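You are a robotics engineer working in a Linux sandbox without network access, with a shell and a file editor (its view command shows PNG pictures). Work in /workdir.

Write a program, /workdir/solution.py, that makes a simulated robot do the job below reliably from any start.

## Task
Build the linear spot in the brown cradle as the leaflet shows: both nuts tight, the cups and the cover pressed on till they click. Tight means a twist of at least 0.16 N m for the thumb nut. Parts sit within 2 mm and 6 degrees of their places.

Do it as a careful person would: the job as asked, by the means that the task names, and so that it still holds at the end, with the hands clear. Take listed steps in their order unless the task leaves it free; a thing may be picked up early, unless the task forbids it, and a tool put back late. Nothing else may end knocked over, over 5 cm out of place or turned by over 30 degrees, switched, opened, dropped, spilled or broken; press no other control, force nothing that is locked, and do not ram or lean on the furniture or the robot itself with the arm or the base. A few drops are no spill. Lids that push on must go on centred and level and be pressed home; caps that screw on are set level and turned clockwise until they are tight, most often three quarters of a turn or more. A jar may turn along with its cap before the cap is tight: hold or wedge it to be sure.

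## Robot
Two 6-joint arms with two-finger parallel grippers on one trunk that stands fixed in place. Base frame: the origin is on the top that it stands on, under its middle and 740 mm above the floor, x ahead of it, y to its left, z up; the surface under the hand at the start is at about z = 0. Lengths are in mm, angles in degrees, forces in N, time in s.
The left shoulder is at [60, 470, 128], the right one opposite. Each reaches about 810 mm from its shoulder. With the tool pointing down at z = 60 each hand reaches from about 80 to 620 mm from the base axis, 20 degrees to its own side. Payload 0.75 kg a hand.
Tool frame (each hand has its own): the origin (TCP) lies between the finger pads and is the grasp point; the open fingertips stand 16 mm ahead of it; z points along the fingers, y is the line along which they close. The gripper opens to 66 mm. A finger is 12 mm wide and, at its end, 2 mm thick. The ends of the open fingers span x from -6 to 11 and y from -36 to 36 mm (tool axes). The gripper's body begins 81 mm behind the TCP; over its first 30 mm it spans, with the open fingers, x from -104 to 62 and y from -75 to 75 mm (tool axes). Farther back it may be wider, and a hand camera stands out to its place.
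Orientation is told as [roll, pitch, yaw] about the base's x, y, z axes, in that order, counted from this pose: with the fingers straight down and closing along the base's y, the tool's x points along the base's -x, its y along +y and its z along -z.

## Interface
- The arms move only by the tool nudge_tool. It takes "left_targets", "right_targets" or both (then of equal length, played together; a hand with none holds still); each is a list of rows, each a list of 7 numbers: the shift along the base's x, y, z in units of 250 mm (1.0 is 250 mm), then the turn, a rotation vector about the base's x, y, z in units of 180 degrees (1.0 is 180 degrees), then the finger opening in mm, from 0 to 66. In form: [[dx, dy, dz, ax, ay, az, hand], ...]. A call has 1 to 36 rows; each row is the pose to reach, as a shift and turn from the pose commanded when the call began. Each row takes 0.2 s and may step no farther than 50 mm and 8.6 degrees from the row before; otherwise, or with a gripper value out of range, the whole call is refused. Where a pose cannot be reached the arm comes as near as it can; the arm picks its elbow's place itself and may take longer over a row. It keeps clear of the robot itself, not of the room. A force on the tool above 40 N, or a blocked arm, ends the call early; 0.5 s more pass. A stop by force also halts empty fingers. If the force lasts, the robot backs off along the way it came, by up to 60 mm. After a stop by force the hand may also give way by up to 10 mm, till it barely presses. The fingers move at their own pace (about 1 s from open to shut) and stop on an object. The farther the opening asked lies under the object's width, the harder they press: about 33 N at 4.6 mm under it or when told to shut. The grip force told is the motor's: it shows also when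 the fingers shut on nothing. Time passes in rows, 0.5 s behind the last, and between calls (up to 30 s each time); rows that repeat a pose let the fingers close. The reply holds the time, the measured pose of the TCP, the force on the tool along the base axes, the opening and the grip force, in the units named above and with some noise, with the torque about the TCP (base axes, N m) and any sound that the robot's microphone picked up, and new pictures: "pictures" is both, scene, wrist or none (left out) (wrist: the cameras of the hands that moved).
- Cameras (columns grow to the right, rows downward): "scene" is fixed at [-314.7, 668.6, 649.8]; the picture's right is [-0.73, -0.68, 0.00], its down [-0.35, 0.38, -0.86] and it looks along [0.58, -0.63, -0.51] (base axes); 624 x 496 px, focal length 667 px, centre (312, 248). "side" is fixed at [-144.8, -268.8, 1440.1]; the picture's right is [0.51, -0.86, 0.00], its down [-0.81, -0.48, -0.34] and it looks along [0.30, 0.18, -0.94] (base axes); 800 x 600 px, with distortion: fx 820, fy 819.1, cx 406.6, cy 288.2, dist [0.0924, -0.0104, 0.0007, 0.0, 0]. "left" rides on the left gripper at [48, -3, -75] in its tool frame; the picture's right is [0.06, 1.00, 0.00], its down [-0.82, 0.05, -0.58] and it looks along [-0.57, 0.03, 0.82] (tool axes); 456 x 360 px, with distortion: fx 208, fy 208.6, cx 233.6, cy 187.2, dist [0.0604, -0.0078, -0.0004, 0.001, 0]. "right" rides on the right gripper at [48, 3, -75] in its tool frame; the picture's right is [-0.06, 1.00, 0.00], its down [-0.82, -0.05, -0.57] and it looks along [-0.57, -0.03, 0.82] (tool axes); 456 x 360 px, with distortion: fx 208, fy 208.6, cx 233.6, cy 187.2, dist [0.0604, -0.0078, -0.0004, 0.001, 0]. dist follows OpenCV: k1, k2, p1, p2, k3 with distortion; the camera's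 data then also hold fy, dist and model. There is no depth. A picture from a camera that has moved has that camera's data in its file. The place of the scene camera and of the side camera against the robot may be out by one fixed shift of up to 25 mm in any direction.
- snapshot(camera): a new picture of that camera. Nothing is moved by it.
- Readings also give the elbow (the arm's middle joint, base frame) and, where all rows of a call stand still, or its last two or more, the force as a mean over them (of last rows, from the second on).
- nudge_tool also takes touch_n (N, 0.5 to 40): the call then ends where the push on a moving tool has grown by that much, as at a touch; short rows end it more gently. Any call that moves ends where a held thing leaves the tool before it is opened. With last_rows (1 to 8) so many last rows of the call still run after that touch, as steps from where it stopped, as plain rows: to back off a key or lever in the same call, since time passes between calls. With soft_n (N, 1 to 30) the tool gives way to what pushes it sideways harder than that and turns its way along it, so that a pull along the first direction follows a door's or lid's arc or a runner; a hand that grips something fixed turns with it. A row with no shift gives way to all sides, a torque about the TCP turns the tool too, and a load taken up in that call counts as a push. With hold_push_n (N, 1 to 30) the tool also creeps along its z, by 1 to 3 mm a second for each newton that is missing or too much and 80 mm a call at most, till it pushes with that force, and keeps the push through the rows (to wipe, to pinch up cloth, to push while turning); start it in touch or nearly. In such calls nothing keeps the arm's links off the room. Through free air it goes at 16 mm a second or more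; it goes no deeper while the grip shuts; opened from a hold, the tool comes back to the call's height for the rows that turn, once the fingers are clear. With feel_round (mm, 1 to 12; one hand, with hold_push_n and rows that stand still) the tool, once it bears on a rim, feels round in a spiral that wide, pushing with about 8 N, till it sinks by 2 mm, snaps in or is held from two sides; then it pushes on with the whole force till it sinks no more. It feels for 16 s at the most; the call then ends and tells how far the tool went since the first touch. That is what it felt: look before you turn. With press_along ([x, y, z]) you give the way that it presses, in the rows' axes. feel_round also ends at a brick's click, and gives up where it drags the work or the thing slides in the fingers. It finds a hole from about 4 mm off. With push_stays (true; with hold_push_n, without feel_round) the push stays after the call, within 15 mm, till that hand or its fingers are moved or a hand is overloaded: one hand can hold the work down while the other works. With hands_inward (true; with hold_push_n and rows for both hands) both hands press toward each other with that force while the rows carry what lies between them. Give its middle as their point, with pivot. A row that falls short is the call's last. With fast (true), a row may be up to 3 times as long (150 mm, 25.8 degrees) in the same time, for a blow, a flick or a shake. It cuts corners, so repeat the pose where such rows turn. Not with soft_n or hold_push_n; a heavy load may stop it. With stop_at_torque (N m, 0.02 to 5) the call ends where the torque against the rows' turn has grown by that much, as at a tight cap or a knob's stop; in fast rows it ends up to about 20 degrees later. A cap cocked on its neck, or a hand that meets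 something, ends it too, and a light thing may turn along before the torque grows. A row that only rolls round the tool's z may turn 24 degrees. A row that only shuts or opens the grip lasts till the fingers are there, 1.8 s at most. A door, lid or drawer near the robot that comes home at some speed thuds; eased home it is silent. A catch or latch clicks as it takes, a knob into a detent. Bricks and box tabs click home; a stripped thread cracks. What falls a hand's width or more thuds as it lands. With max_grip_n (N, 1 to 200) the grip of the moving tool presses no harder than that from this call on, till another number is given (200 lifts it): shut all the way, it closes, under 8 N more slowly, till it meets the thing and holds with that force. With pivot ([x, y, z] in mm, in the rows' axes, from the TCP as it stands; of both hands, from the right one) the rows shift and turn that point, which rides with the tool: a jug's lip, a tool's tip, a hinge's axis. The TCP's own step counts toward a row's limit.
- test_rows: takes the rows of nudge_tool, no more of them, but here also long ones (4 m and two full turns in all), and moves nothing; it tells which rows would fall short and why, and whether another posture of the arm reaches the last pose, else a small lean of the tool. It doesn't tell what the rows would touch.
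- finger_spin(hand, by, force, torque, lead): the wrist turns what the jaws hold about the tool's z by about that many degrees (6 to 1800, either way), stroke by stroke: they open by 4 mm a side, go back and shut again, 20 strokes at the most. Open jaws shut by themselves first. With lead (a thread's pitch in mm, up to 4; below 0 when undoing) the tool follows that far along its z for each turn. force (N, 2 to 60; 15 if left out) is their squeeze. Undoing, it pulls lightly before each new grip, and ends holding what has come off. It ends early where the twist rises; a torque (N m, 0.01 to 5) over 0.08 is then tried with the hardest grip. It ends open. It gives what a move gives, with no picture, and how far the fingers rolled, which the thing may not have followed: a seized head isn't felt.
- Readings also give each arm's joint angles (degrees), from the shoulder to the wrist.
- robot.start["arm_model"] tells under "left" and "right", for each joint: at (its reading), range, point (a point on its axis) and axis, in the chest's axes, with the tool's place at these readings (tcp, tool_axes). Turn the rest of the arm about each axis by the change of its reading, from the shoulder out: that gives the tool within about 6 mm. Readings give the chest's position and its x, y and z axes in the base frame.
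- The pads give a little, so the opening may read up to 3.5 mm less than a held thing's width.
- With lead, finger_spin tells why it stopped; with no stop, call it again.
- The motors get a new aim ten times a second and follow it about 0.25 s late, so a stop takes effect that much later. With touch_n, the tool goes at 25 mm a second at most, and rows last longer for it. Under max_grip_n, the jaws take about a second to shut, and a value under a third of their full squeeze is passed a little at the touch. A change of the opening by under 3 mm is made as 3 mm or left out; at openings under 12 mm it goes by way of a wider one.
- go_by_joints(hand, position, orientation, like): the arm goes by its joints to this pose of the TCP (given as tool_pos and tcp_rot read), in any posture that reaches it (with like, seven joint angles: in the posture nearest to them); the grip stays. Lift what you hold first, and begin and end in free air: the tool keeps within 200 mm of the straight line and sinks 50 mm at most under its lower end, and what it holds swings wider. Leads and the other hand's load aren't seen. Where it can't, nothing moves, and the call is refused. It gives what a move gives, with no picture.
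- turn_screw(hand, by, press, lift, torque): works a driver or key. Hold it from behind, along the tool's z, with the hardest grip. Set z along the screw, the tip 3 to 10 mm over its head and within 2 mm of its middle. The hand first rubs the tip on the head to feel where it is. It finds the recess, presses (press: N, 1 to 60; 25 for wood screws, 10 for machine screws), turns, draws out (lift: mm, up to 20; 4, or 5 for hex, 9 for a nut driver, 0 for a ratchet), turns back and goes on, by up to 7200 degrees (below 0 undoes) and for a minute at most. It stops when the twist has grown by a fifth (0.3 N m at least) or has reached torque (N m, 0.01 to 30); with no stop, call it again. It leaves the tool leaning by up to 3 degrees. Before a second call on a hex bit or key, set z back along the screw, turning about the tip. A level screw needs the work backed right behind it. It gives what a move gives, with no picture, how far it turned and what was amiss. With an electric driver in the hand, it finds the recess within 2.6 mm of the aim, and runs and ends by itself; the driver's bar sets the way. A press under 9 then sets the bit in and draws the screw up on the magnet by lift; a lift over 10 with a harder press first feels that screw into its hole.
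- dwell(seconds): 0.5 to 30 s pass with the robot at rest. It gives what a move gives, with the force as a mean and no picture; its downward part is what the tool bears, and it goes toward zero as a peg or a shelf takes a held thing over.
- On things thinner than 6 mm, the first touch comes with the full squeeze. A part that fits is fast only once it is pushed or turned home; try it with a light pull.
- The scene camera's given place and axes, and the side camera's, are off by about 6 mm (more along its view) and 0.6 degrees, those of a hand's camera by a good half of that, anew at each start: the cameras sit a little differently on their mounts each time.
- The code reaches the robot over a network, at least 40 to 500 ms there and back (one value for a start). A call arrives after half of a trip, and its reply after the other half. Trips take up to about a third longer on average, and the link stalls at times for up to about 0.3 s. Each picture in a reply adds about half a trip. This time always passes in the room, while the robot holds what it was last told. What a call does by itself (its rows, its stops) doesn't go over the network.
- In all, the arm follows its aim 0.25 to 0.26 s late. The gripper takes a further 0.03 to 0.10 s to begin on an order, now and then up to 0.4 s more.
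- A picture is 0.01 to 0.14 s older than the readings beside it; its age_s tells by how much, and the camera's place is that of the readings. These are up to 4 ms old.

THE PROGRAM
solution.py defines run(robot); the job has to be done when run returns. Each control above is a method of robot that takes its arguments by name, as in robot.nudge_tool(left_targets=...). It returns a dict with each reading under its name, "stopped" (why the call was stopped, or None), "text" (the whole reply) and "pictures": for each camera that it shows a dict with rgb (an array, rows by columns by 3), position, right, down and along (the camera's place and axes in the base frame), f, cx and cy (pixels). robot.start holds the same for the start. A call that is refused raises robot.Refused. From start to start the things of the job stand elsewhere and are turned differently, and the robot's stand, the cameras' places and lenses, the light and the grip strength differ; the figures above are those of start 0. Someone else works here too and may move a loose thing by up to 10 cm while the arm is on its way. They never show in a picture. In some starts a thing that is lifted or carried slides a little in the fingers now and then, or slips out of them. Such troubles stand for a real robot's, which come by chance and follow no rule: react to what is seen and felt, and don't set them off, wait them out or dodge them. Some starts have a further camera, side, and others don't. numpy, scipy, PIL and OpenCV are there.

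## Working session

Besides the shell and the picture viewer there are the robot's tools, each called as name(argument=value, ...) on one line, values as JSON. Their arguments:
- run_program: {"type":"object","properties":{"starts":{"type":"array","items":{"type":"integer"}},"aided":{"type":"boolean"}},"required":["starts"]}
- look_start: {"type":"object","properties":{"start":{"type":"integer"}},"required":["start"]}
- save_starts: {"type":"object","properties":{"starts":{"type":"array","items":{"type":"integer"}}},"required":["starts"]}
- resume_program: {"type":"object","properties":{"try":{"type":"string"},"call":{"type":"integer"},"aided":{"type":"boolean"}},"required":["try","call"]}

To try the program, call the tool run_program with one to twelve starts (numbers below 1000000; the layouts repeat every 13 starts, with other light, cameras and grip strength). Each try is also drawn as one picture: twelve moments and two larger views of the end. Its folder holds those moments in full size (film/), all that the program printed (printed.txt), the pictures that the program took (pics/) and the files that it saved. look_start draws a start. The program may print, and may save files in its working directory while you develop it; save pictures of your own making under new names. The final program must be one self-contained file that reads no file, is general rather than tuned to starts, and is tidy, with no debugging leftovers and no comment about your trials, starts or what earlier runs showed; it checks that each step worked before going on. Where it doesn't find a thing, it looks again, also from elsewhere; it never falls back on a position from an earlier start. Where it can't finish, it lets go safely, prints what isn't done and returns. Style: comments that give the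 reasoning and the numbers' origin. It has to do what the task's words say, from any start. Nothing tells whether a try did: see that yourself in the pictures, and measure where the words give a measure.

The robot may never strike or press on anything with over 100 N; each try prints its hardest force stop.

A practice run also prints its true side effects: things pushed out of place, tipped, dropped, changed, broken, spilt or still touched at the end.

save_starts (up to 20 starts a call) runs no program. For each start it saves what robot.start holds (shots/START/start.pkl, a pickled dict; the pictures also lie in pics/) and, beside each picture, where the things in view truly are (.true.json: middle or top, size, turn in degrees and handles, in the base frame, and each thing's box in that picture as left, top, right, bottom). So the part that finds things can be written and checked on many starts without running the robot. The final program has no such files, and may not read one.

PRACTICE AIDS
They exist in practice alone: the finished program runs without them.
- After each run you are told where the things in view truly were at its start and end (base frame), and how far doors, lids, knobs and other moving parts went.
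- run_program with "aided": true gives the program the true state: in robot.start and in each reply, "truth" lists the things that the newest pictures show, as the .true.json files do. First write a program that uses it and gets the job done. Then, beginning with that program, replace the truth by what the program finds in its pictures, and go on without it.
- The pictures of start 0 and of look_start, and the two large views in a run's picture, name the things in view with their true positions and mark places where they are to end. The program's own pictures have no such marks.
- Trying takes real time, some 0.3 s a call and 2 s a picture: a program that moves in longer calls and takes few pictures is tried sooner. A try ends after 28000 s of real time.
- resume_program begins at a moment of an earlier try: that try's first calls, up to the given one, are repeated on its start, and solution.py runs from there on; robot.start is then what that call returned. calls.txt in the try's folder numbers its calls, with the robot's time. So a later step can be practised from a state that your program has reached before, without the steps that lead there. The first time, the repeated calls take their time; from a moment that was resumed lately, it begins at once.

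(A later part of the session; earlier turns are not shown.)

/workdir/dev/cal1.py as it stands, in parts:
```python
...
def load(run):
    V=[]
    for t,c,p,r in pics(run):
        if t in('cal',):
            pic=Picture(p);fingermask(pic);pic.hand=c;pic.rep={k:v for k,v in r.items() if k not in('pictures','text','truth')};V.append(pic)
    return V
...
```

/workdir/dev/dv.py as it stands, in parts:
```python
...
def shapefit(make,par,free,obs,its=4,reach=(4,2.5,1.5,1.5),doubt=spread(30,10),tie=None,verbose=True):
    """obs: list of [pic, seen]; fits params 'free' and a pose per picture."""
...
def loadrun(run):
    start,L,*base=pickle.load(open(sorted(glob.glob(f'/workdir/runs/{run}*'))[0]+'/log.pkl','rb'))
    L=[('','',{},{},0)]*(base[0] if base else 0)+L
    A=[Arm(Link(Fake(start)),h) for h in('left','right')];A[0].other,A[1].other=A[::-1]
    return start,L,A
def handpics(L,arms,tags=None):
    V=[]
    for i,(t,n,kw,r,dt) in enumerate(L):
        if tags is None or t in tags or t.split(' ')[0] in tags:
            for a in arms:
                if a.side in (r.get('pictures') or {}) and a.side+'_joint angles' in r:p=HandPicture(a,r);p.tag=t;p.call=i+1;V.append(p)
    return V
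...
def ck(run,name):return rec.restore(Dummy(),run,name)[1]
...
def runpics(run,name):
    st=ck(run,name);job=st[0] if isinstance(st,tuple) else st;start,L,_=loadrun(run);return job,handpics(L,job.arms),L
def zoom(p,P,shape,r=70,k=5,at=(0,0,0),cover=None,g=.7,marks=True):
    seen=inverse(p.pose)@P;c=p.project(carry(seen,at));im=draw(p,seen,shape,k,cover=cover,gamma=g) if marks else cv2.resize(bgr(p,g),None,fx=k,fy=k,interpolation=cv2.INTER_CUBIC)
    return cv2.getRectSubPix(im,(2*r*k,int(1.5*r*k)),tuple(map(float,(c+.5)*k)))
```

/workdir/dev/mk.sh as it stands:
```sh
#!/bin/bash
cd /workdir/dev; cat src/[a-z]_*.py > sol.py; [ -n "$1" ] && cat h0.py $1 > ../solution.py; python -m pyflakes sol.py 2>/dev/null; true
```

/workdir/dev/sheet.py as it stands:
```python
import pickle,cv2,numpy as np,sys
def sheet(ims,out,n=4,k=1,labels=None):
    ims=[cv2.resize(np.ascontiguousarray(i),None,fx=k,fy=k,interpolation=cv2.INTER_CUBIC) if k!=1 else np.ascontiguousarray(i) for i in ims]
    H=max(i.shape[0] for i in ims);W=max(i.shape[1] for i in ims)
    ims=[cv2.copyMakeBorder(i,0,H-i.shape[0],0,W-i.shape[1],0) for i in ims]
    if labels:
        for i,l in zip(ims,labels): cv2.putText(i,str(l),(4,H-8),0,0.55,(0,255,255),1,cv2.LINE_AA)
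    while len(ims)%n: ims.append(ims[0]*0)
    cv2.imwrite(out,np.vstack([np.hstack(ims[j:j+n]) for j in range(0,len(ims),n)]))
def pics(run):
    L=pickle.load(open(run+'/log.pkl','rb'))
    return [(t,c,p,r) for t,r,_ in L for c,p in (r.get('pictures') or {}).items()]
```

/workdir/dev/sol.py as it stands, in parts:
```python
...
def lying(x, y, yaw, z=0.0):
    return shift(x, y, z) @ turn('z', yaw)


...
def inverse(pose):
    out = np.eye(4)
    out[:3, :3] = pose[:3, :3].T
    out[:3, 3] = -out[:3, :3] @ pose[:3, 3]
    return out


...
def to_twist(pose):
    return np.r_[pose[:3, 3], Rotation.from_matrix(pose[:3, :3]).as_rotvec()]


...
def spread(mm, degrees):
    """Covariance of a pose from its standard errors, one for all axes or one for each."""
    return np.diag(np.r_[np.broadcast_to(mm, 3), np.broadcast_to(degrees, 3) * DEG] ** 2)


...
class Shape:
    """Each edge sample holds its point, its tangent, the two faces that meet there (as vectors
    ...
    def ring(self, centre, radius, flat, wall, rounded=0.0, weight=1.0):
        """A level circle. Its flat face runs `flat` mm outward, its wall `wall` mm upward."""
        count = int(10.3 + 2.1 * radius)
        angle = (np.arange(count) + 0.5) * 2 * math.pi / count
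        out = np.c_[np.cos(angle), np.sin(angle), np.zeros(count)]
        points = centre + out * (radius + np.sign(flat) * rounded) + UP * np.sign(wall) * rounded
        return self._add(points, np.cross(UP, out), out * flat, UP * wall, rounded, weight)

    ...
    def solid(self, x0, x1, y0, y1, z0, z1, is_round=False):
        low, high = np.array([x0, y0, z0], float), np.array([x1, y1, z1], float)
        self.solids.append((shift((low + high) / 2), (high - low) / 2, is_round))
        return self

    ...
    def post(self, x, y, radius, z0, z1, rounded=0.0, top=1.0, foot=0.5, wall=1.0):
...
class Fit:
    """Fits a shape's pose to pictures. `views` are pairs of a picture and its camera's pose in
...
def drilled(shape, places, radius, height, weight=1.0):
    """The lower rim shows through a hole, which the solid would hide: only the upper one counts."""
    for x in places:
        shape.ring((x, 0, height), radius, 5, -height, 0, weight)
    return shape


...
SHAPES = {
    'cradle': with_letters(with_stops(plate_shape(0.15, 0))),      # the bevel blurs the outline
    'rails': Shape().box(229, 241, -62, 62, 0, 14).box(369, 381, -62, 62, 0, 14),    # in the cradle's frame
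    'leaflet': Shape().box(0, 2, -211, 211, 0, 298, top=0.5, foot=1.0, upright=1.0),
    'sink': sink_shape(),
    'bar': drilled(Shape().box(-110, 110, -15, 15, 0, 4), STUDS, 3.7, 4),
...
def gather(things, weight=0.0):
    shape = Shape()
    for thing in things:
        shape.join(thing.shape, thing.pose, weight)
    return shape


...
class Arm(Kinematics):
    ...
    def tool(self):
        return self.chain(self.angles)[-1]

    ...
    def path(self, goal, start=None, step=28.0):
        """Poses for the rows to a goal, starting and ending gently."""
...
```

View /workdir/start0/pics/000_side.png

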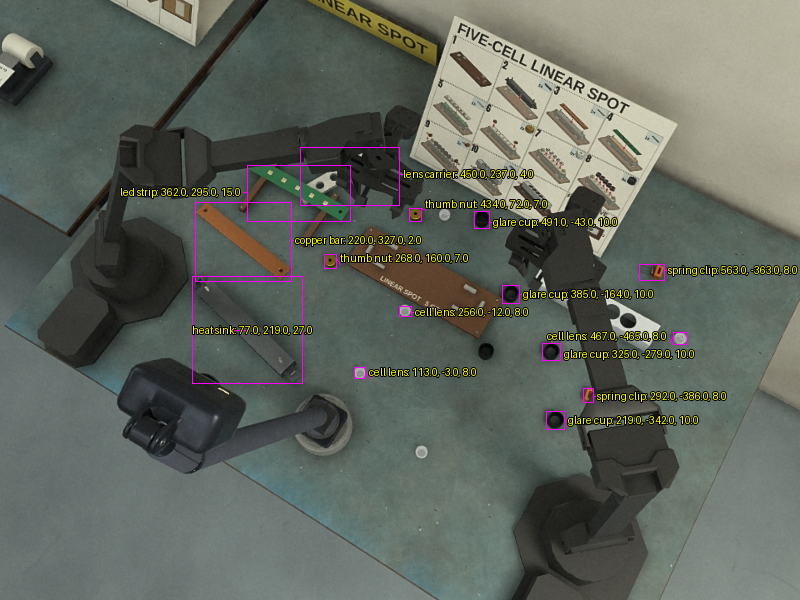

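```bash
cd /workdir; ls runs | tail -12; ls runs/038_start0*; cat runs/038_start0*/out.txt | head -70; cat dev/dv.py dev/last.py; cat dev/x3.py dev/x5.py
```

```text
028_start0
029_start0
030_start0
031_start0
031_start3
032_start0
033_start0
034_start0
035_start0
036_start0
037_start0
038_start0
calls.txt
ck_on.pkl
film
film.png
log.pkl
out.txt
pics
printed.txt
solution.py
   steadied left [-0.05 -0.14  0.17  0.07 -0.05  0.01] 0.91 257
   steadied right [0. 0. 0. 0. 0. 0.] 0.0 0
   alone [0.58 0.6  0.05 0.15 0.05 0.04] 0.98 124
   alone [-0.16 -0.06  0.22 -0.03  0.06  0.01] 0.98 253
  measured [ 0.08 -0.02 -0.08 -0.02 -0.02  0.01] 0.97 off [ 0.16 -0.66  5.59 -0.06 -0.    0.07]
  settled 1164 [-0.36  0.34 -0.05]
   steadied left [-0.13 -0.16  0.04  0.09 -0.05 -0.03] 0.9 256
   steadied right [0. 0. 0. 0. 0. 0.] 0.0 0
   alone [0.43 0.18 0.1  0.07 0.08 0.12] 0.98 122
   alone [-0.22 -0.03  0.28  0.01  0.07  0.  ] 0.98 253
  measured [-0.02  0.01  0.03  0.03  0.   -0.01] 0.98 off [ 0.12 -0.53  5.6  -0.04 -0.    0.07]
  settled 1168 [-0.1  -0.04 -0.04]
  lowered to -4 1172 [ 0.25  0.35 -4.44  0.69  0.76  0.01] [0.6, 2.8, -0.1]
  in hand [-0.2  -0.06  0.25 -0.03  0.08  0.03] 0.98 253 42.2
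   steadied left [-0.3  -0.28 -0.21  0.1  -0.06 -0.06] 0.92 214
   steadied right [0. 0. 0. 0. 0. 0.] 0.0 0
   alone [0.21 0.27 0.19 0.21 0.82 0.3 ] 1.0 135
   alone [-0.46  0.06  0.03  0.13  0.91  0.12] 0.99 252
  measured [-0.39  0.07 -0.03  0.14  0.89  0.1 ] 0.99 off [ 0.56 -0.01  8.9  -0.16  0.8   0.2 ]
  settled 1176 [ 0.58  0.34 -0.19]
   steadied left [-0.2  -0.26  0.04  0.08 -0.03  0.  ] 0.9 201
   steadied right [0. 0. 0. 0. 0. 0.] 0.0 0
   alone [ 0.49  0.18 -0.01 -0.03 -0.04  0.12] 1.0 136
   alone [-0.07  0.    0.06  0.01  0.03  0.02] 0.98 252
  measured [ 0.08  0.03 -0.11  0.02 -0.02  0.02] 1.0 off [ 0.63  0.    8.78 -0.13  0.78  0.21]
  settled 1182 [-0.36 -0.18 -0.01]
  lowered to -4 1186 [-0.54  0.25 -3.47  0.66  1.67  0.02] [-0.1, -0.7, -1.1]
  in hand [-0.84  0.01  0.22  0.1   1.43  0.19] 0.97 253 42.2
   steadied left [-0.12  0.29  0.23 -0.02  0.03  0.1 ] 0.95 115
   steadied right [-0.04  0.    0.02  0.    0.    0.  ] 1.0 4
   alone [ 0.03  0.33 -0.48  0.27  0.72  0.23] 1.0 142
   alone [-0.54  0.07 -0.02  0.22  1.07  0.06] 0.96 252
  measured [-0.26  0.13 -0.32  0.24  0.97  0.08] 0.97 off [ 0.68 -0.27  8.38  0.22  0.86  0.28]
  settled 1191 [0.01 0.09 0.11]
   steadied left [-0.09  0.28  0.29 -0.02  0.02  0.1 ] 0.93 114
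   steadied right [ 0. -0.  0.  0. -0.  0.] 1.0 4
   alone [ 0.06  0.26 -0.19  0.06  0.36  0.14] 1.0 144
   alone [-0.53  0.02  0.27  0.04  0.71 -0.01] 0.97 253
  measured [-0.23  0.04 -0.05  0.02  0.59  0.  ] 0.96 off [ 0.64 -0.6   7.5   0.13  1.32 -0.06]
  settled 1193 [0.01 0.32 0.1 ]
  lowered to -8 1197 [ 0.77 -0.93  5.41  0.47  1.44 -0.1 ] [2.0, 2.6, 0.5]
  in hand [-0.87  0.09  0.37  0.25  1.23  0.05] 0.95 254 42.2
   steadied left [-0.28  0.22  0.15  0.07 -0.   -0.01] 0.9 84
   steadied right [ 0.05  0.09  0.05  0.01  0.   -0.02] 1.0 30
  seat [-0.54  0.44  0.54 -0.19 -0.03  0.53] 0.99 422
CHECKPOINT on 1205
   steadied right [ 0.05 -0.03  0.05  0.01  0.01  0.01] 1.0 56
  touch right 0.4250897445383533 0.19247270882544854 [-0.87 -0.51  0.26 -0.49  0.63 -0.16] 28.1 3.0083201742131167
  pushed 12 False [ 0.02 -0.05 -0.3 ] 28.1 [1.9, 2.2, 11.0]
  pushed 15 False [-0.09 -0.27 -0.4 ] 28.1 [0.2, 2.0, 12.5]
  pushed 18 False [-0.57 -0.23 -0.86] 28.1 [0.1, 0.2, 14.1]
  # 1222 {'heard': 'snap'}
  pushed 21 True [-0.64 -0.02 -1.4 ] 28.1 [-0.5, 1.4, 17.1]
<sol.Arm object at 0x7f8d80024910>
   steadied right [ 0.39  0.1  -0.09  0.02 -0.02  0.03] 1.0 59
  seat [-0.62  0.3   0.03 -0.32  0.11  0.34] 1.0 187
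import sys,os,pickle,glob
HERE=os.path.dirname(os.path.abspath(__file__))
PIXEL_MIDDLE=0.5
os.system(HERE+'/mk.sh')
from sol import *
import rec
from sheet import sheet,pics
import lib0
def draw(pic,seen,shape,k=3,crop=None,cover=None,gamma=1,im=None):
    if im is None: im=cv2.resize((255*(pic.rgb[:,:,::-1]/255)**gamma).astype(np.uint8),None,fx=k,fy=k,interpolation=cv2.INTER_CUBIC)
    m=Marks(pic,seen,shape,cover)
    if len(m.points):
        m.search(3);gap,tr=m.match(seen,.7)
        for p,g,t in zip(m.pixels,gap,tr):
            cv2.circle(im,tuple(np.round(((p+.5)*k-.5)*8).astype(int)),9,(0,255,0) if (abs(g)<.9 and t>.03) else (255,0,255),-1,cv2.LINE_AA,3)
    if crop and len(m.points):
        lo=np.maximum(((m.pixels.min(0)-crop)*k).astype(int),0);hi=((m.pixels.max(0)+crop)*k).astype(int)
        im=im[lo[1]:hi[1],lo[0]:hi[0]]
    return im
def shapefit(make,par,free,obs,its=4,reach=(4,2.5,1.5,1.5),doubt=spread(30,10),tie=None,verbose=True):
    """obs: list of [pic, seen]; fits params 'free' and a pose per picture."""
    par=dict(par)
    for rc in reach:
        sh=make(**par);n=len(free);H=np.eye(n)*1e-2;g=np.zeros(n);tot=0;ss=0
        alt=[make(**{**par,k:par[k]+1e-4}) for k in free]
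        for o in obs:
            pic=o[0];d=o[2] if len(o)>2 else doubt
            f=Fit([(pic,np.eye(4))],sh,o[1],d,(rc,));seen=f.pose
            if len(o)<=2:o[1]=seen
            m=Marks(pic,seen,sh)
            if len(m.points)<10: continue
            m.search(rc+1);gap,tr=m.match(seen,max(.6,rc*.5));A=m.slopes(seen);w=tr*m.weights/.25
            eye=inverse(seen)[:3,3];B=np.zeros((len(gap),n));P0=sh.facing(eye)[0]
            for j,s2 in enumerate(alt):
                P1=s2.facing(eye)[0]
                if P1.shape==P0.shape:B[:,j]=(np.clip((P1-P0)[m.index]/1e-4,-5,5)*A[:,:3]).sum(1)
            AW=A.T*w;pr=np.linalg.inv(d);S=np.linalg.inv(AW@A+pr);C=AW@B
            ga=AW@gap-(pr@to_twist(inverse(o[1])@seen))
            H+=(B.T*w)@B-C.T@S@C;g+=(B.T*w)@gap-C.T@S@ga;tot+=w.sum();ss+=w@gap**2
        dx=np.linalg.solve(H,g)
        for k,d in zip(free,dx):par[k]+=d
    sd=np.sqrt(np.diag(np.linalg.inv(H)))
    if verbose:print('rms %.3f'%np.sqrt(ss/tot),' '.join('%s=%.2f(%.2f)'%(k,par[k],s) for k,s in zip(free,sd)))
    return par
def ortho(pic,seen,x0,x1,y0,y1,z,k):
    gx,gy=np.meshgrid(x0+(np.arange(int((x1-x0)*k))+.5)/k,y1-(np.arange(int((y1-y0)*k))+.5)/k)
    L=carry(seen,np.dstack([gx,gy,gx*0+z]));px=pic.project(L)
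    return pic.sample(px),pic.shows(px),L
def grid(im,x0,y1,k,step=10):
    im=np.ascontiguousarray(im)
    for x in np.arange(np.ceil(x0/step)*step,x0+im.shape[1]/k,step):
        u=int((x-x0)*k);cv2.line(im,(u,0),(u,8),(0,255,255));cv2.putText(im,'%g'%x,(u-8,20),0,.35,(0,255,255))
    for y in np.arange(np.floor(y1/step)*step,y1-im.shape[0]/k,-step):
        v=int((y1-y)*k);cv2.line(im,(0,v),(8,v),(0,255,255));cv2.putText(im,'%g'%y,(10,v+4),0,.35,(0,255,255))
    return im
np.set_printoptions(suppress=True,linewidth=170,precision=2)
class Fake:
    def __init__(s,start):s.start=start
def loadrun(run):
    start,L,*base=pickle.load(open(sorted(glob.glob(f'/workdir/runs/{run}*'))[0]+'/log.pkl','rb'))
    L=[('','',{},{},0)]*(base[0] if base else 0)+L
    A=[Arm(Link(Fake(start)),h) for h in('left','right')];A[0].other,A[1].other=A[::-1]
    return start,L,A
def handpics(L,arms,tags=None):
    V=[]
    for i,(t,n,kw,r,dt) in enumerate(L):
        if tags is None or t in tags or t.split(' ')[0] in tags:
            for a in arms:
                if a.side in (r.get('pictures') or {}) and a.side+'_joint angles' in r:p=HandPicture(a,r);p.tag=t;p.call=i+1;V.append(p)
    return V
def bgr(p,g=1):return (255*(p.rgb[...,::-1]/255)**g).astype(np.uint8)
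class Dummy:
    start={};Refused=Exception
def ck(run,name):return rec.restore(Dummy(),run,name)[1]
import json
NAMES={'heat sink':'sink','copper bar':'bar','led strip':'strip','lens carrier':'carrier','spring clip':'clip','cell lens':'lens','thumb nut':'nut','glare cup':'cup'}
def topose(t):
    k=NAMES.get(t['name'],'cover');P=lying(*t['centre'][:2],t['yaw']*DEG,t['foot_top_z'][0]);return k,P
def truth(s):
    T={}
    for f in glob.glob(f'/workdir/shots/{s%13}/pics/*.true.json'):
        for t in json.load(open(f))['things']:T[(t['name'],*t['centre'])]=t
    return list(T.values())
def survey(s,cals=None):
    start,L,arms=loadrun(f'010_start{s}');E,C=(cals or pickle.load(open(HERE+'/cal12.pkl','rb')))[s]
    for a,e in zip(arms,E):a.errors=e.copy()
    V=handpics(L,arms)
    for a in arms:a.table_colour=np.median([np.median(p.rgb[p.clear],0) for p in V if p.arm is a and p.tag=='survey'],0)
    return arms,C,V
def runpics(run,name):
    st=ck(run,name);job=st[0] if isinstance(st,tuple) else st;start,L,_=loadrun(run);return job,handpics(L,job.arms),L
def zoom(p,P,shape,r=70,k=5,at=(0,0,0),cover=None,g=.7,marks=True):
    seen=inverse(p.pose)@P;c=p.project(carry(seen,at));im=draw(p,seen,shape,k,cover=cover,gamma=g) if marks else cv2.resize(bgr(p,g),None,fx=k,fy=k,interpolation=cv2.INTER_CUBIC)
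    return cv2.getRectSubPix(im,(2*r*k,int(1.5*r*k)),tuple(map(float,(c+.5)*k)))
from dv import *
run=sys.argv[1] if len(sys.argv)>1 and sys.argv[1]!='-' else os.path.basename(sorted(glob.glob('/workdir/runs/*'))[-1])
print(run);print(open(sorted(glob.glob(f'/workdir/runs/{run}*'))[0]+'/out.txt').read()[-int(os.environ.get("N",7000)):])
start,L,arms=loadrun(run);V=handpics(L,arms)
if len(sys.argv)>2:V=eval('V['+sys.argv[2]+']') if ':' in sys.argv[2] else [p for p in V if p.call in eval(sys.argv[2])]
if V:sheet([bgr(p,.75)[:300] for p in V[-20:]],'v/a.png',4 if len(V)>4 else 2,1 if len(V)>4 else 2,[f'{p.call} {p.tag}' for p in V[-20:]])
def run(robot):
  R,job=restore(robot,'012_start0','survey')
  try:
    for kind in ('sink','bar','strip','carrier'):
      R.tag=kind
      for attempt in range(2):
        thing,goal,tr=job.choose(kind);arm=tr.arm;print(kind,R.n,round(job.link.reply['t']),arm.side,tr.cost,tr.grasp[:3,3],tr.gap)
        try: job.take(thing,tr);break
        except Trouble as e:
          print(e);job.travel(arm,shift(0,0,120)@arm.tool,66);job.room.loose.remove(thing);job.room.loose+=TopView([arm.look()]).parts(kind,1,job.room.solids())
      goal=tr.goal;w=job.line_up(arm,goal);d=STEPS[kind][2]-STEPS[kind][1]
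      R.keep(kind+'_hover',(job,arm,goal,w))
      h=job.lower_to(arm,goal,d);h=job.lower_to(arm,goal,d-5)
      if h>d-2: print('BLOCKED');arm.look();arm.other.look();return
      arm.go(shift(0,0,-1.5)@goal@inverse(arm.hold),step=3);print(' down',gap_of(arm.tool@arm.hold,goal))
      job.release(arm);f=job.inspect(arm,thing,goal,w);thing.pose=lying(*f.pose[:2,3],yaw_of(f.pose),goal[2,3]);job.room.loose.remove(thing);job.room.built.append(thing)
      R.keep(kind,job)
  except Exception: print(traceback.format_exc())
  finally:R.save()
def pick(R,job,kind):
      for attempt in range(4):
        thing,goal,tr=job.choose(kind);direct=tr is not None
        if tr is None:
          t0=time.time();tr=job.room.detour(thing,goal,STEPS[kind][2]-STEPS[kind][1]+17);print('DETOUR',time.time()-t0)
        arm=tr.arm;print(kind,R.n,round(job.link.reply['t']),arm.side,tr.cost,thing.pose[:3,3],tr.goal[:3,3],'tilt',math.degrees(math.acos(-tr.grasp[2,2])),tr.gap)
        try: job.take(thing,tr)
        except Trouble as e:
          print(e);job.travel(arm,shift(0,0,120)@arm.tool,66);job.room.loose.remove(thing);job.room.loose+=TopView([arm.look()]).parts(kind,1,job.room.solids());continue
        if direct:return thing,tr.goal,arm
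        job.set_down(arm,tr.goal)
def one(R,job,kind,name):
      R.tag=name
      thing,goal,arm=pick(R,job,kind)
      w=job.line_up(arm,goal);d=STEPS[kind][2]-STEPS[kind][1]
      R.keep(name+'_hover',(job,arm,goal,w))
      h=job.lower_to(arm,goal,d);h=job.lower_to(arm,goal,d-5)
      if h>d-2: print('BLOCKED');arm.look();arm.other.look();raise Trouble('blocked')
      h=job.lower_to(arm,goal,-1.5 if kind!='nut' else 3)
      if kind=='nut': job.screw_down(arm,goal)
      if kind=='cup':
        R.keep(name+'_on',(job,arm,goal,w))
        for F in (5,10,15,20,25,30):
          r=arm.push((0,0,-F),arm.hold[:3,3],1);print(F,r[arm.side+'_wrist_force'],gap_of(arm.tool@arm.hold,goal),arm.width);arm.relax()
        arm.look();arm.other.look()
      job.release(arm,thing);f=job.inspect(arm,thing,goal,w);thing.pose=lying(*f.pose[:2,3],yaw_of(f.pose),goal[2,3]);job.room.loose.remove(thing);job.room.built.append(thing)
      R.keep(name,job)
import time
def run(robot):
  R,job=restore(robot,'019_start0','lens4')
  for t in job.room.things():t.shape=SHAPES[t.kind]
  try:
    one(R,job,'nut','nut2')
    one(R,job,'cup','cup0')
  except Exception: print(traceback.format_exc())
  finally:R.save()
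```

```bash
cd /workdir/dev; cat > t6.py <<'E'
from dv import *
for run in ('018_start0','020_start0'):
    start,L,arms=loadrun(run)
    print(run)
    for i,(t,n,kw,r,dt) in enumerate(L):
        if not r or 'nut' not in t: continue
        for a in arms:
            rows=kw.get(a.side+'_targets')
            if rows and np.linalg.norm(rows[-1][3:6])*180>2 and np.linalg.norm(rows[-1][:3])*250<1.0 and r[a.side+'_grip_width']<23:
                print(i+1,a.side,len(rows),'cmd %.1f'%(rows[-1][5]*180),'j5',r[a.side+'_joint angles'][6],'z',r[a.side+'_tool_pos'][2],'T',r[a.side+'_wrist_torque'],'w',r[a.side+'_grip_width'],r[a.side+'_gripper_force'],r['stopped'],round(r['t']))
E
python t6.py; cat ../runs/020_start0/printed.txt | tail -5; cat ../runs/036_start0/out.txt | head -80
```

```text
018_start0
020_start0
618 right 20 cmd -128.0 j5 119.6 z 77.2 T [-0.03, 0.07, 0.02] w 21.8 33.1 None 1454
623 right 34 cmd 119.9 j5 119.5 z 77.1 T [0.08, -0.06, 0.09] w 21.8 32.9 None 1470
639 right 35 cmd 119.9 j5 119.6 z 74.7 T [0.16, -0.18, 0.08] w 21.8 33.1 None 1502
647 right 34 cmd 120.0 j5 119.8 z 74.1 T [0.21, -0.13, 0.03] w 21.4 32.7 None 1523
655 right 35 cmd 119.9 j5 119.4 z 73.8 T [0.07, -0.12, 0.06] w 21.4 32.8 None 1544
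663 right 34 cmd 120.0 j5 119.8 z 75.1 T [0.07, -0.06, 0.06] w 21.4 32.6 None 1565
671 right 34 cmd 120.0 j5 119.8 z 74.8 T [0.05, -0.04, 0.09] w 21.4 33.0 None 1586
679 right 35 cmd 119.7 j5 119.9 z 74.4 T [0.14, 0.03, 0.07] w 21.1 32.8 None 1606
689 right 35 cmd 119.6 j5 119.6 z 75.6 T [0.05, -0.01, 0.08] w 21.4 33.6 None 1641
698 right 35 cmd 119.9 j5 6.7 z 75.4 T [-0.13, -0.01, -0.2] w 21.1 32.9 stopped in row 19 (right hand): the torque grew by the amount asked; the commanded pose is now the measured one 1664
713 right 4 cmd -2.4 j5 2.3 z 74.7 T [-0.1, 0.12, 0.09] w 21.4 33.1 None 1696
714 right 5 cmd -3.0 j5 5.5 z 74.7 T [-0.06, 0.11, 0.19] w 21.1 33.4 None 1697
715 right 4 cmd -3.0 j5 8.2 z 74.7 T [-0.11, 0.06, 0.23] w 21.1 33.3 None 1699
716 right 5 cmd -3.0 j5 11.3 z 74.7 T [-0.11, 0.07, 0.25] w 21.1 33.3 None 1700
   steadied left [-0.62  0.38 -0.34 -0.25 -0.27  0.17] 0.77 630
  touch left 1.1277391268749803 6.174523488789632 [-0.33  0.33  6.22 -1.43  0.61 -0.05] 10.9 3.2751188470096544
  pushed 12 False [-0.02  0.12 -0.16] 10.9 [-1.5, 1.2, 7.2]
  pushed 15 False [-0.15  0.08 -0.47] 10.9 [0.1, -0.8, 12.1]
  pushed 18 False [-0.34 -0.02 -0.59] 10.9 [-0.1, -0.1, 13.4]
  pushed 21 False [-0.26  0.21 -1.08] 10.6 [2.4, -3.1, 17.5]
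  # 1043 {'heard': 'snap'}
  pushed 24 True [-0.11  0.04 -2.08] 10.6 [1.9, -3.6, 20.5]
   steadied left [-0.6   0.59 -0.43 -0.29 -0.26  0.21] 0.75 594
  seat [-0.14  0.5  -0.29  0.25  0.15 -0.03] 0.76 60
CHECKPOINT cup4 1049
clip 1049 2577 right 0.6511444601730052 [ 286.75 -375.     -0.08] [ 328.53 -139.95   24.  ] tilt 4.999999999999992 9.0
  refit clip [-0.11 -0.1  -0.21  0.03  0.13  0.75] 1.0 54
  refit clip [-0.02  0.06 -0.07  0.05  0.09  0.11] 0.99 57
  at grasp [-0.66 -0.23  0.71 -1.04 -0.11 -0.01]
  width 21.4
  in hand [-0.21  0.19 -0.02  0.1   0.06  0.14] 1.0 36 21.4
  lifted [-0.02 -0.03 -0.16 -0.03  0.22 -0.05]
  in hand [-0.04  0.03  0.04 -0.06  0.23 -0.16] 1.0 36 21.4
  in hand [ 0.16 -0.09  0.29  0.08  0.32 -0.25] 1.0 36 21.4
   steadied right [-1.04  1.07 -0.03 -0.31 -0.04 -0.04] 0.78 303
   alone [ 1.19  1.03  0.05 -0.12  0.07  0.11] 0.99 36
  measured [ 1.19  1.03  0.04 -0.11  0.08  0.12] 0.99 off [ 1.87  1.32  6.07 -0.14 -0.06  0.02]
  settled 1073 [-0.16  0.14 -0.  ]
   steadied right [-0.74  0.71  0.27 -0.04 -0.05 -0.08] 0.76 302
   alone [-0.21 -0.27  0.06  0.04 -0.07 -0.01] 1.0 36
  measured [-0.22 -0.27  0.05  0.04 -0.07 -0.02] 1.0 off [-1.19  0.78  7.22 -0.26  0.56  0.03]
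  settled 1074 [ 0.12 -0.15  0.01]
CHECKPOINT clip0_hover 1074
  lowered to -5 1079 [ 0.53 -0.17 -5.17 -1.22 -0.69 -0.05] [-0.4, -0.4, -0.2]
  lowered to -17 1085 [  0.4   -0.05 -13.62  -1.79  -1.47  -0.09] [2.0, 2.2, 2.3]
   steadied right [-0.43  0.6  -0.14 -0.08 -0.35  0.  ] 0.77 458
  seat [ 0.06 -0.13  1.41 -0.5   0.9  -0.32] 1.0 49
CHECKPOINT clip0 1091
clip 1091 2670 right 15.553587901964573 [ 562.44 -380.45    0.03] [330.27 114.44  24.  ] tilt 29.00000000000001 9.0
  refit clip [ 0.35  0.13  0.01 -0.11 -0.22  0.01] 1.0 60
  refit clip [ 0.03 -0.02  0.05  0.01 -0.12 -0.22] 0.98 62
  at grasp [ 0.29  0.83  0.57 -0.81  0.05  0.27]
  width 21.4
  in hand [ 0.11  1.4   0.17 -0.01  0.02 -0.4 ] 1.0 40 21.4
  lifted [-0.01  0.23 -0.26 -0.01 -0.    0.01]
  in hand [ 0.22 -0.02 -0.03  0.04 -0.4  -0.09] 1.0 40 21.4
  in hand [ 0.13  0.09 -0.17  0.31  0.23 -0.21] 1.0 40 21.4
  watch [-154.61   60.93   94.55]
   steadied left [ 0.12 -0.17 -0.02  0.05  0.01 -0.03] 0.83 196
   steadied right [-0.15 -0.01 -0.04  0.05 -0.02 -0.02] 0.43 95
   alone [-0.7   0.13 -0.08 -0.02  0.01  0.17] 1.0 9
   alone [ 0.3  -0.17 -0.   -0.13 -0.43  0.09] 1.0 33
  measured [ 1.03 -0.16 -0.39 -0.09 -0.61  0.15] 0.92 off [ 0.1   0.79  6.38  0.04 -0.4   0.61]
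  settled 1112 [-0.45 -0.17 -0.04]
   steadied left [ 0.06 -0.05 -0.04  0.02  0.02  0.02] 0.87 210
   steadied right [-0.34 -0.28  0.27  0.06 -0.05 -0.01] 0.41 99
   alone [ 0.08 -0.16  0.19  0.04  0.01  0.02] 0.56 9
   alone [-0.08 -0.18 -0.11  0.04 -0.06  0.  ] 1.0 33
  measured [-0.19 -0.19 -0.04  0.05 -0.07  0.01] 0.9 off [ 0.88 -1.2   7.46 -0.16 -0.72  0.05]
  settled 1117 [-0.13 -0.28 -0.03]
CHECKPOINT clip1_hover 1117
  lowered to -5 1122 [ 0.83  0.74 -4.69  0.51  0.05  0.15] [-1.3, -0.6, -0.7]
  lowered to -17 1127 [ 1.7   0.54 -5.89  0.73 -0.06  0.07] [3.7, 7.4, 2.8]
   steadied left [-0.27 -0.35  0.38  0.04 -0.02 -0.05] 0.79 185
   steadied right [-0.52 -0.29  0.16  0.14  0.02 -0.05] 0.61 108
  seat [-0.82  0.26  0.39  0.41  0.31  0.43] 0.97 35
CHECKPOINT clip1 1134
cover 1134 2761 right 0.47051909231948463 [ 436.94 -308.2     0.35] [329.4  -12.75  37.  ] tilt 4.999999999999992 9.0
  refit cover [-0.31 -0.08  0.5  -0.01  0.09 -0.02] 0.99 265
  refit cover [ 0.09  0.02 -0.34 -0.05 -0.03  0.02] 0.98 262
  at grasp [ 0.65  1.81 -0.33 -1.43  0.39 -0.04]
  width 42.2
  in hand [-0.14  2.23  0.36  0.1  -0.01 -0.19] 0.99 253 42.2
  lifted [-0.01  0.16 -0.2  -0.05  0.11 -0.27]
  in hand [-0.02  0.02  0.01 -0.    0.   -0.  ] 0.99 252 42.2
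  in hand [-0.01 -0.04  0.01 -0.06  0.01  0.01] 1.0 252 42.2
  watch [-154.61   60.93   94.55]
   steadied left [-0.32 -0.15  0.04  0.16 -0.06 -0.1 ] 0.88 280
   steadied right [0. 0. 0. 0. 0. 0.] 0.0 0
   alone [ 0.8   0.57 -0.14  0.31  0.13  0.12] 0.96 110
   alone [-0.02  0.07  0.03  0.13  0.01  0.01] 0.99 253
  measured [ 0.15  0.12 -0.21  0.17 -0.05  0.01] 0.95 off [ 1.42 -0.17  5.49  0.06 -0.07  0.14]
  settled 1158 [-0.7  -0.54 -0.1 ]
   steadied left [-0.17 -0.37  0.19  0.19 -0.05 -0.14] 0.9 283
```

```bash
cd /workdir/dev; cat > t6.py <<'E'
from dv import *
job,V,L=runpics('036_start0','clip0')
for t in job.room.built: t.shape=SHAPES[t.kind]; print(t.kind,to_twist(inverse(job.cradle)@t.pose)[:3])
print([(p.call,p.arm.side,p.tag) for p in V])
cups=[t for t in job.room.built if t.kind=='cup']
ims=[]
for p in V:
    if p.call in range(1020,1050):
        S=gather(job.room.fixed[:1]+job.room.built[:-1],1.0)
        im=zoom(p,np.eye(4),S,r=110,k=4,at=cups[-1].pose[:3,3],g=.5)
        ims.append(im)
sheet(ims[:1]+ims[-1:],'v/a.png',2,1)
E
python t6.py
```

```text
sink [ 0.08 -0.32 10.  ]
bar [-1.12 -0.74 40.  ]
strip [-1.11 -0.4  44.  ]
carrier [-0.9  -1.22 45.6 ]
nut [98.08 -0.61 53.6 ]
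lens [-65.36  -0.72  47.6 ]
lens [-33.45  -0.27  47.6 ]
lens [62.24 -1.43 47.6 ]
lens [-0.91 -0.7  47.6 ]
lens [30.65 -1.23 47.6 ]
nut [-98.24  -0.72  53.6 ]
cup [-65.25  -0.54  53.6 ]
cup [-33.43  -0.66  53.6 ]
cup [-1.15 -0.96 53.6 ]
cup [30.8  -0.89 53.6 ]
cup [63.09 -0.71 53.6 ]
clip [-127.18    0.2    24.  ]
[(1021, 'left', ''), (1038, 'left', ''), (1045, 'left', ''), (1049, 'left', ''), (1052, 'right', 'clip0'), (1055, 'right', 'clip0'), (1064, 'right', 'clip0'), (1066, 'right', 'clip0'), (1068, 'right', 'clip0'), (1070, 'right', 'clip0'), (1074, 'right', 'clip0'), (1086, 'right', 'clip0'), (1091, 'right', 'clip0'), (1093, 'right', 'clip1'), (1096, 'right', 'clip1'), (1103, 'right', 'clip1'), (1105, 'right', 'clip1'), (1107, 'right', 'clip1'), (1110, 'left', 'clip1'), (1111, 'right', 'clip1'), (1113, 'left', 'clip1'), (1114, 'right', 'clip1'), (1128, 'right', 'clip1'), (1133, 'left', 'clip1'), (1134, 'right', 'clip1'), (1137, 'right', 'cover'), (1140, 'right', 'cover'), (1147, 'right', 'cover'), (1149, 'right', 'cover'), (1151, 'right', 'cover'), (1154, 'left', 'cover'), (1155, 'right', 'cover'), (1159, 'left', 'cover'), (1160, 'right', 'cover')]
```

View /workdir/dev/v/a.png

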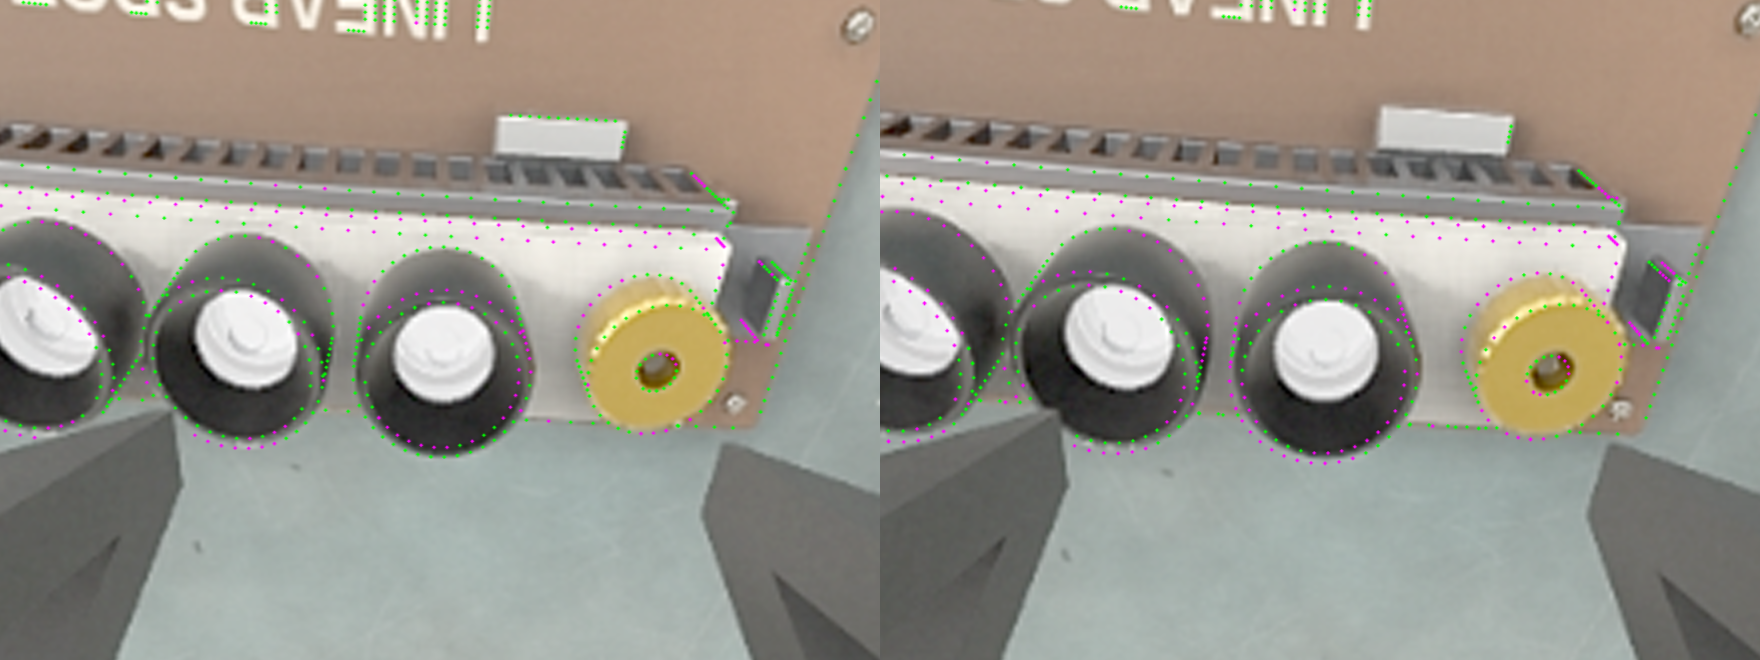

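```bash
cd /workdir/dev; ls ../runs/*/ck_* | sed 's/..\/runs\///' | tr '\n' ' '; cat > t6.py <<'E'
from dv import *
obs={k:[] for k in ('cup','lens','nut')}
job0=ck('013_start0','carrier')
for run in sorted(os.listdir('../runs')):
    if not run.endswith('start0') or not('014'<=run[:3]<='036') or not os.path.exists(f'../runs/{run}/log.pkl'):continue
    try:start,L,_=loadrun(run)
    except Exception: continue
    for p in handpics(L,job0.arms):
        if p.readings[p.arm.side+'_grip_width']<30:continue
        for t in job0.room.loose:
            if t.kind in obs and np.linalg.norm(t.pose[:3,3]-p.tool[:3,3])<70:
                f=Fit([(p,p.pose)],SHAPES[t.kind],lying(*t.pose[:2,3],0),spread((2,2,.1),.1))
                if f.score>.6 and f.count>30 and not any(np.abs(o[0].pose-p.pose).max()<.3 for o in obs[t.kind]):obs[t.kind].append([p,inverse(p.pose)@f.pose,spread((3,3,.3),(.15,.15,1))]);print(run,p.call,t.kind,round(f.score,2),end='; ')
pickle.dump(obs,open('round.pkl','wb'))
ims=[]
for k,o in obs.items():
    for p,seen,_ in o[:1]+o[-1:]:
        ims.append(zoom(p,p.pose@seen,SHAPES[k],r=45,k=6,at=(0,0,8),g=.5 if k=='cup' else 1.3))
sheet(ims[::2]+ims[1::2],'v/a.png',3,1)
E
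python t6.py
```

```text
010_start0/ck_cal.pkl 010_start1/ck_cal.pkl 010_start10/ck_cal.pkl 010_start11/ck_cal.pkl 010_start2/ck_cal.pkl 010_start3/ck_cal.pkl 010_start4/ck_cal.pkl 010_start5/ck_cal.pkl 010_start6/ck_cal.pkl 010_start7/ck_cal.pkl 010_start8/ck_cal.pkl 010_start9/ck_cal.pkl 011_start0/ck_bar.pkl 011_start0/ck_sink.pkl 012_start0/ck_survey.pkl 012_start2/ck_survey.pkl 012_start5/ck_survey.pkl 012_start7/ck_survey.pkl 013_start0/ck_bar.pkl 013_start0/ck_bar_hover.pkl 013_start0/ck_carrier.pkl 013_start0/ck_carrier_hover.pkl 013_start0/ck_sink.pkl 013_start0/ck_sink_hover.pkl 013_start0/ck_strip.pkl 013_start0/ck_strip_hover.pkl 014_start0/ck_nut_hover.pkl 014_start0/ck_nut_on.pkl 017_start0/ck_near.pkl 018_start0/ck_nut1.pkl 019_start0/ck_lens0.pkl 019_start0/ck_lens0_hover.pkl 019_start0/ck_lens1.pkl 019_start0/ck_lens1_hover.pkl 019_start0/ck_lens2.pkl 019_start0/ck_lens2_hover.pkl 019_start0/ck_lens3.pkl 019_start0/ck_lens3_hover.pkl 019_start0/ck_lens4.pkl 019_start0/ck_lens4_hover.pkl 020_start0/ck_cup0.pkl 020_start0/ck_cup0_hover.pkl 020_start0/ck_cup0_on.pkl 020_start0/ck_nut2.pkl 020_start0/ck_nut2_hover.pkl 024_start0/ck_cup0.pkl 024_start0/ck_cup1.pkl 024_start0/ck_cup1_hover.pkl 024_start0/ck_cup2.pkl 024_start0/ck_cup2_hover.pkl 024_start0/ck_cup3.pkl 024_start0/ck_cup3_hover.pkl 024_start0/ck_cup4_hover.pkl 025_start0/ck_cup0.pkl 025_start0/ck_cup1_hover.pkl 026_start0/ck_cup1.pkl 026_start0/ck_cup1_on.pkl 026_start0/ck_cup2.pkl 026_start0/ck_cup2_hover.pkl 026_start0/ck_cup2_on.pkl 026_start0/ck_cup3.pkl 026_start0/ck_cup3_hover.pkl 026_start0/ck_cup3_on.pkl 026_start0/ck_cup4_hover.pkl 026_start0/ck_cup4_on.pkl 036_start0/ck_clip0.pkl 036_start0/ck_clip0_hover.pkl 036_start0/ck_clip1.pkl 036_start0/ck_clip1_hover.pkl 036_start0/ck_cover_hover.pkl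 036_start0/ck_cup4.pkl 037_start0/ck_low.pkl 037_start0/ck_on.pkl 038_start0/ck_on.pkl 014_start0 244 nut 0.74; 014_start0 247 nut 0.78; 019_start0 360 lens 1.0; 019_start0 363 lens 1.0; 019_start0 386 lens 1.0; 019_start0 389 lens 1.0; 019_start0 432 lens 0.95; 019_start0 435 lens 0.95; 019_start0 506 nut 0.85; 020_start0 550 nut 0.9; 020_start0 553 nut 0.79; 020_start0 723 cup 0.79; 020_start0 726 cup 0.62; 024_start0 773 cup 0.64; 024_start0 821 cup 0.76; 024_start0 824 cup 0.66; 024_start0 869 cup 0.65; 024_start0 872 cup 0.67; 024_start0 927 cup 0.64; 025_start0 775 cup 0.8; 026_start0 840 cup 0.76; 026_start0 843 cup 0.69; 026_start0 903 cup 0.68; 026_start0 906 cup 0.63; 026_start0 973 cup 0.65; 
```

View /workdir/dev/v/a.png

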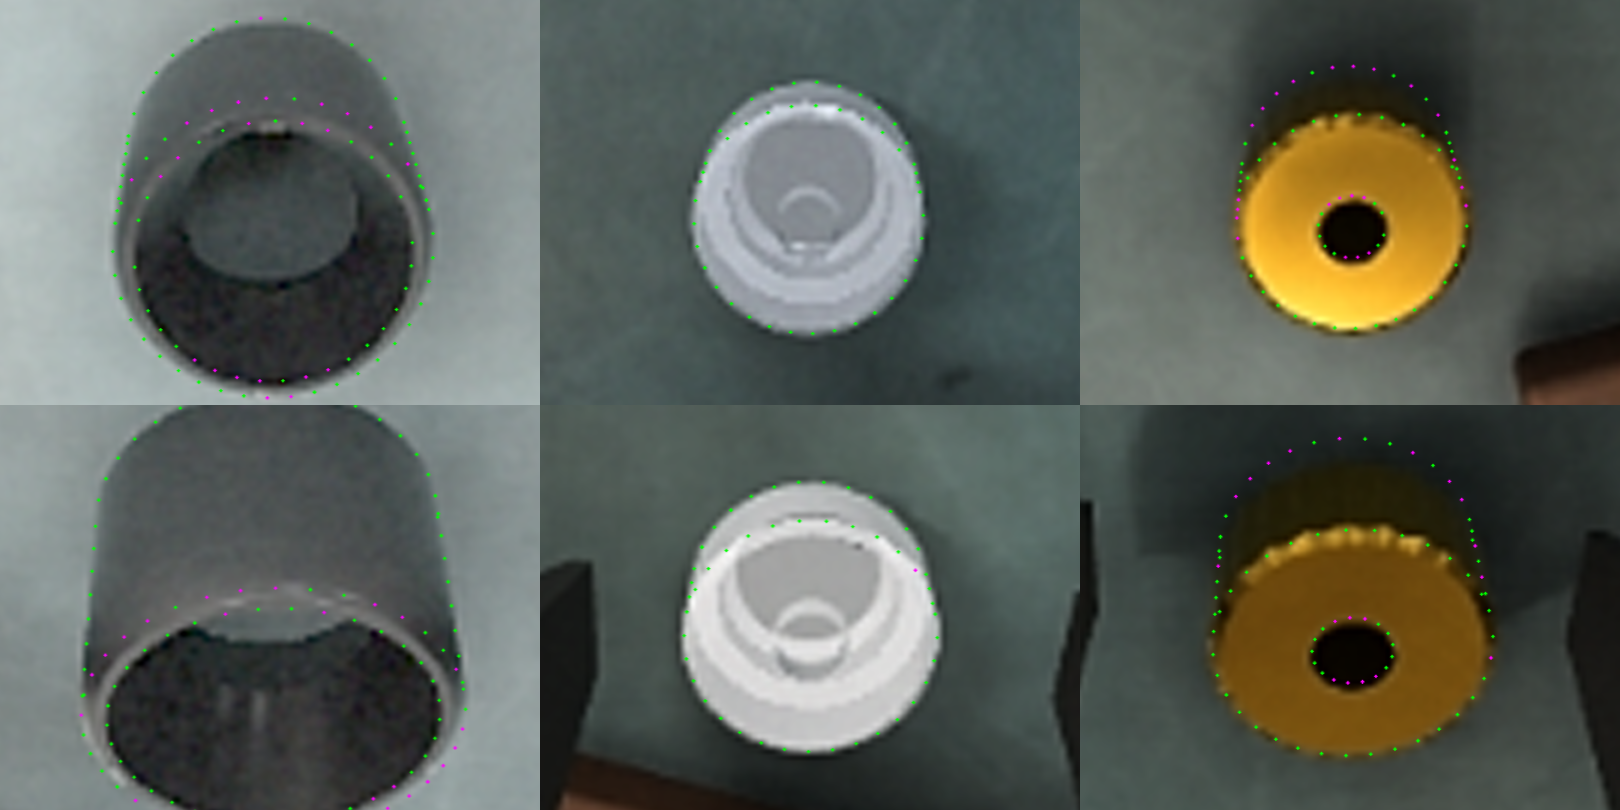

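```bash
cd /workdir/dev; cat > t7.py <<'E'
from dv import *
obs=pickle.load(open('round.pkl','rb'))
def cup(R,h,rt,ri,rf):
    s=Shape().ring((0,0,h),R,-1.8,-20,rt).ring((0,0,0),R,-3.5,20,rf,0.5)
    s.ring((0,0,h),ri,1.8,-20,0,0.3)
    s.walls.append((0,0,rf,h-rt,R,1.0))
    return s.solid(-R+rt,R-rt,-R+rt,R-rt,rf,h-rt,True)
def nut(R,h,z0,rt,ri):
    return drilled(Shape().post(0,0,R,z0,h,rt),[0],ri,h)
def lens(R,h,z0,r2):
    return Shape().post(0, 0, R, z0, h).post(0, 0, r2, 0, z0, top=0, foot=0.3, wall=0.3)
ims=[]
for k,mk,par,free in (('cup',cup,dict(R=13.9,h=20,rt=.9,ri=12.2,rf=.5),['R','h','rt','ri']),('nut',nut,dict(R=11.2,h=14,z0=3.5,rt=.6,ri=3.1),['R','h','z0','rt','ri']),('lens',lens,dict(R=10.3,h=15,z0=6,r2=7.6),['R','h','z0'])):
    for it in range(2):
        for o in obs[k]:
            o[1]=Fit([(o[0],np.eye(4))],mk(**par),o[1],spread((2,2,.05),.05)).pose
        par=shapefit(mk,par,free,obs[k])
    S=mk(**par);print([round(Fit([(o[0],np.eye(4))],S,o[1],o[2]).score,2) for o in obs[k]])
    for p,seen,d in obs[k][:1]+obs[k][-1:]:
        ims.append(zoom(p,p.pose@Fit([(p,np.eye(4))],S,seen,d).pose,S,r=45,k=6,at=(0,0,8),g=.5))
sheet(ims[::2]+ims[1::2],'v/a.png',3,1)
E
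python t7.py
```

```text
rms 0.224 R=13.79(0.03) h=20.67(0.09) rt=2.47(0.11) ri=12.06(0.03)
rms 0.227 R=13.79(0.03) h=20.70(0.09) rt=2.52(0.11) ri=12.07(0.03)
[np.float64(0.96), np.float64(0.97), np.float64(0.95), np.float64(0.93), np.float64(0.97), np.float64(0.96), np.float64(0.98), np.float64(0.96), np.float64(0.94), np.float64(0.93), np.float64(0.98), np.float64(0.95), np.float64(0.98), np.float64(0.99)]
rms 0.217 R=10.55(0.18) h=14.97(1.53) z0=2.75(1.75) rt=0.48(0.20) ri=3.22(0.06)
rms 0.204 R=10.40(0.18) h=15.14(1.53) z0=2.92(1.76) rt=0.15(0.20) ri=3.21(0.06)
[np.float64(0.93), np.float64(0.89), np.float64(0.92), np.float64(0.83), np.float64(0.96)]
rms 0.123 R=10.45(0.17) h=14.39(1.60) z0=6.20(1.75)
rms 0.122 R=10.47(0.17) h=14.20(1.60) z0=6.00(1.75)
[np.float64(1.0), np.float64(1.0), np.float64(0.97), np.float64(1.0), np.float64(0.97), np.float64(1.0)]
```

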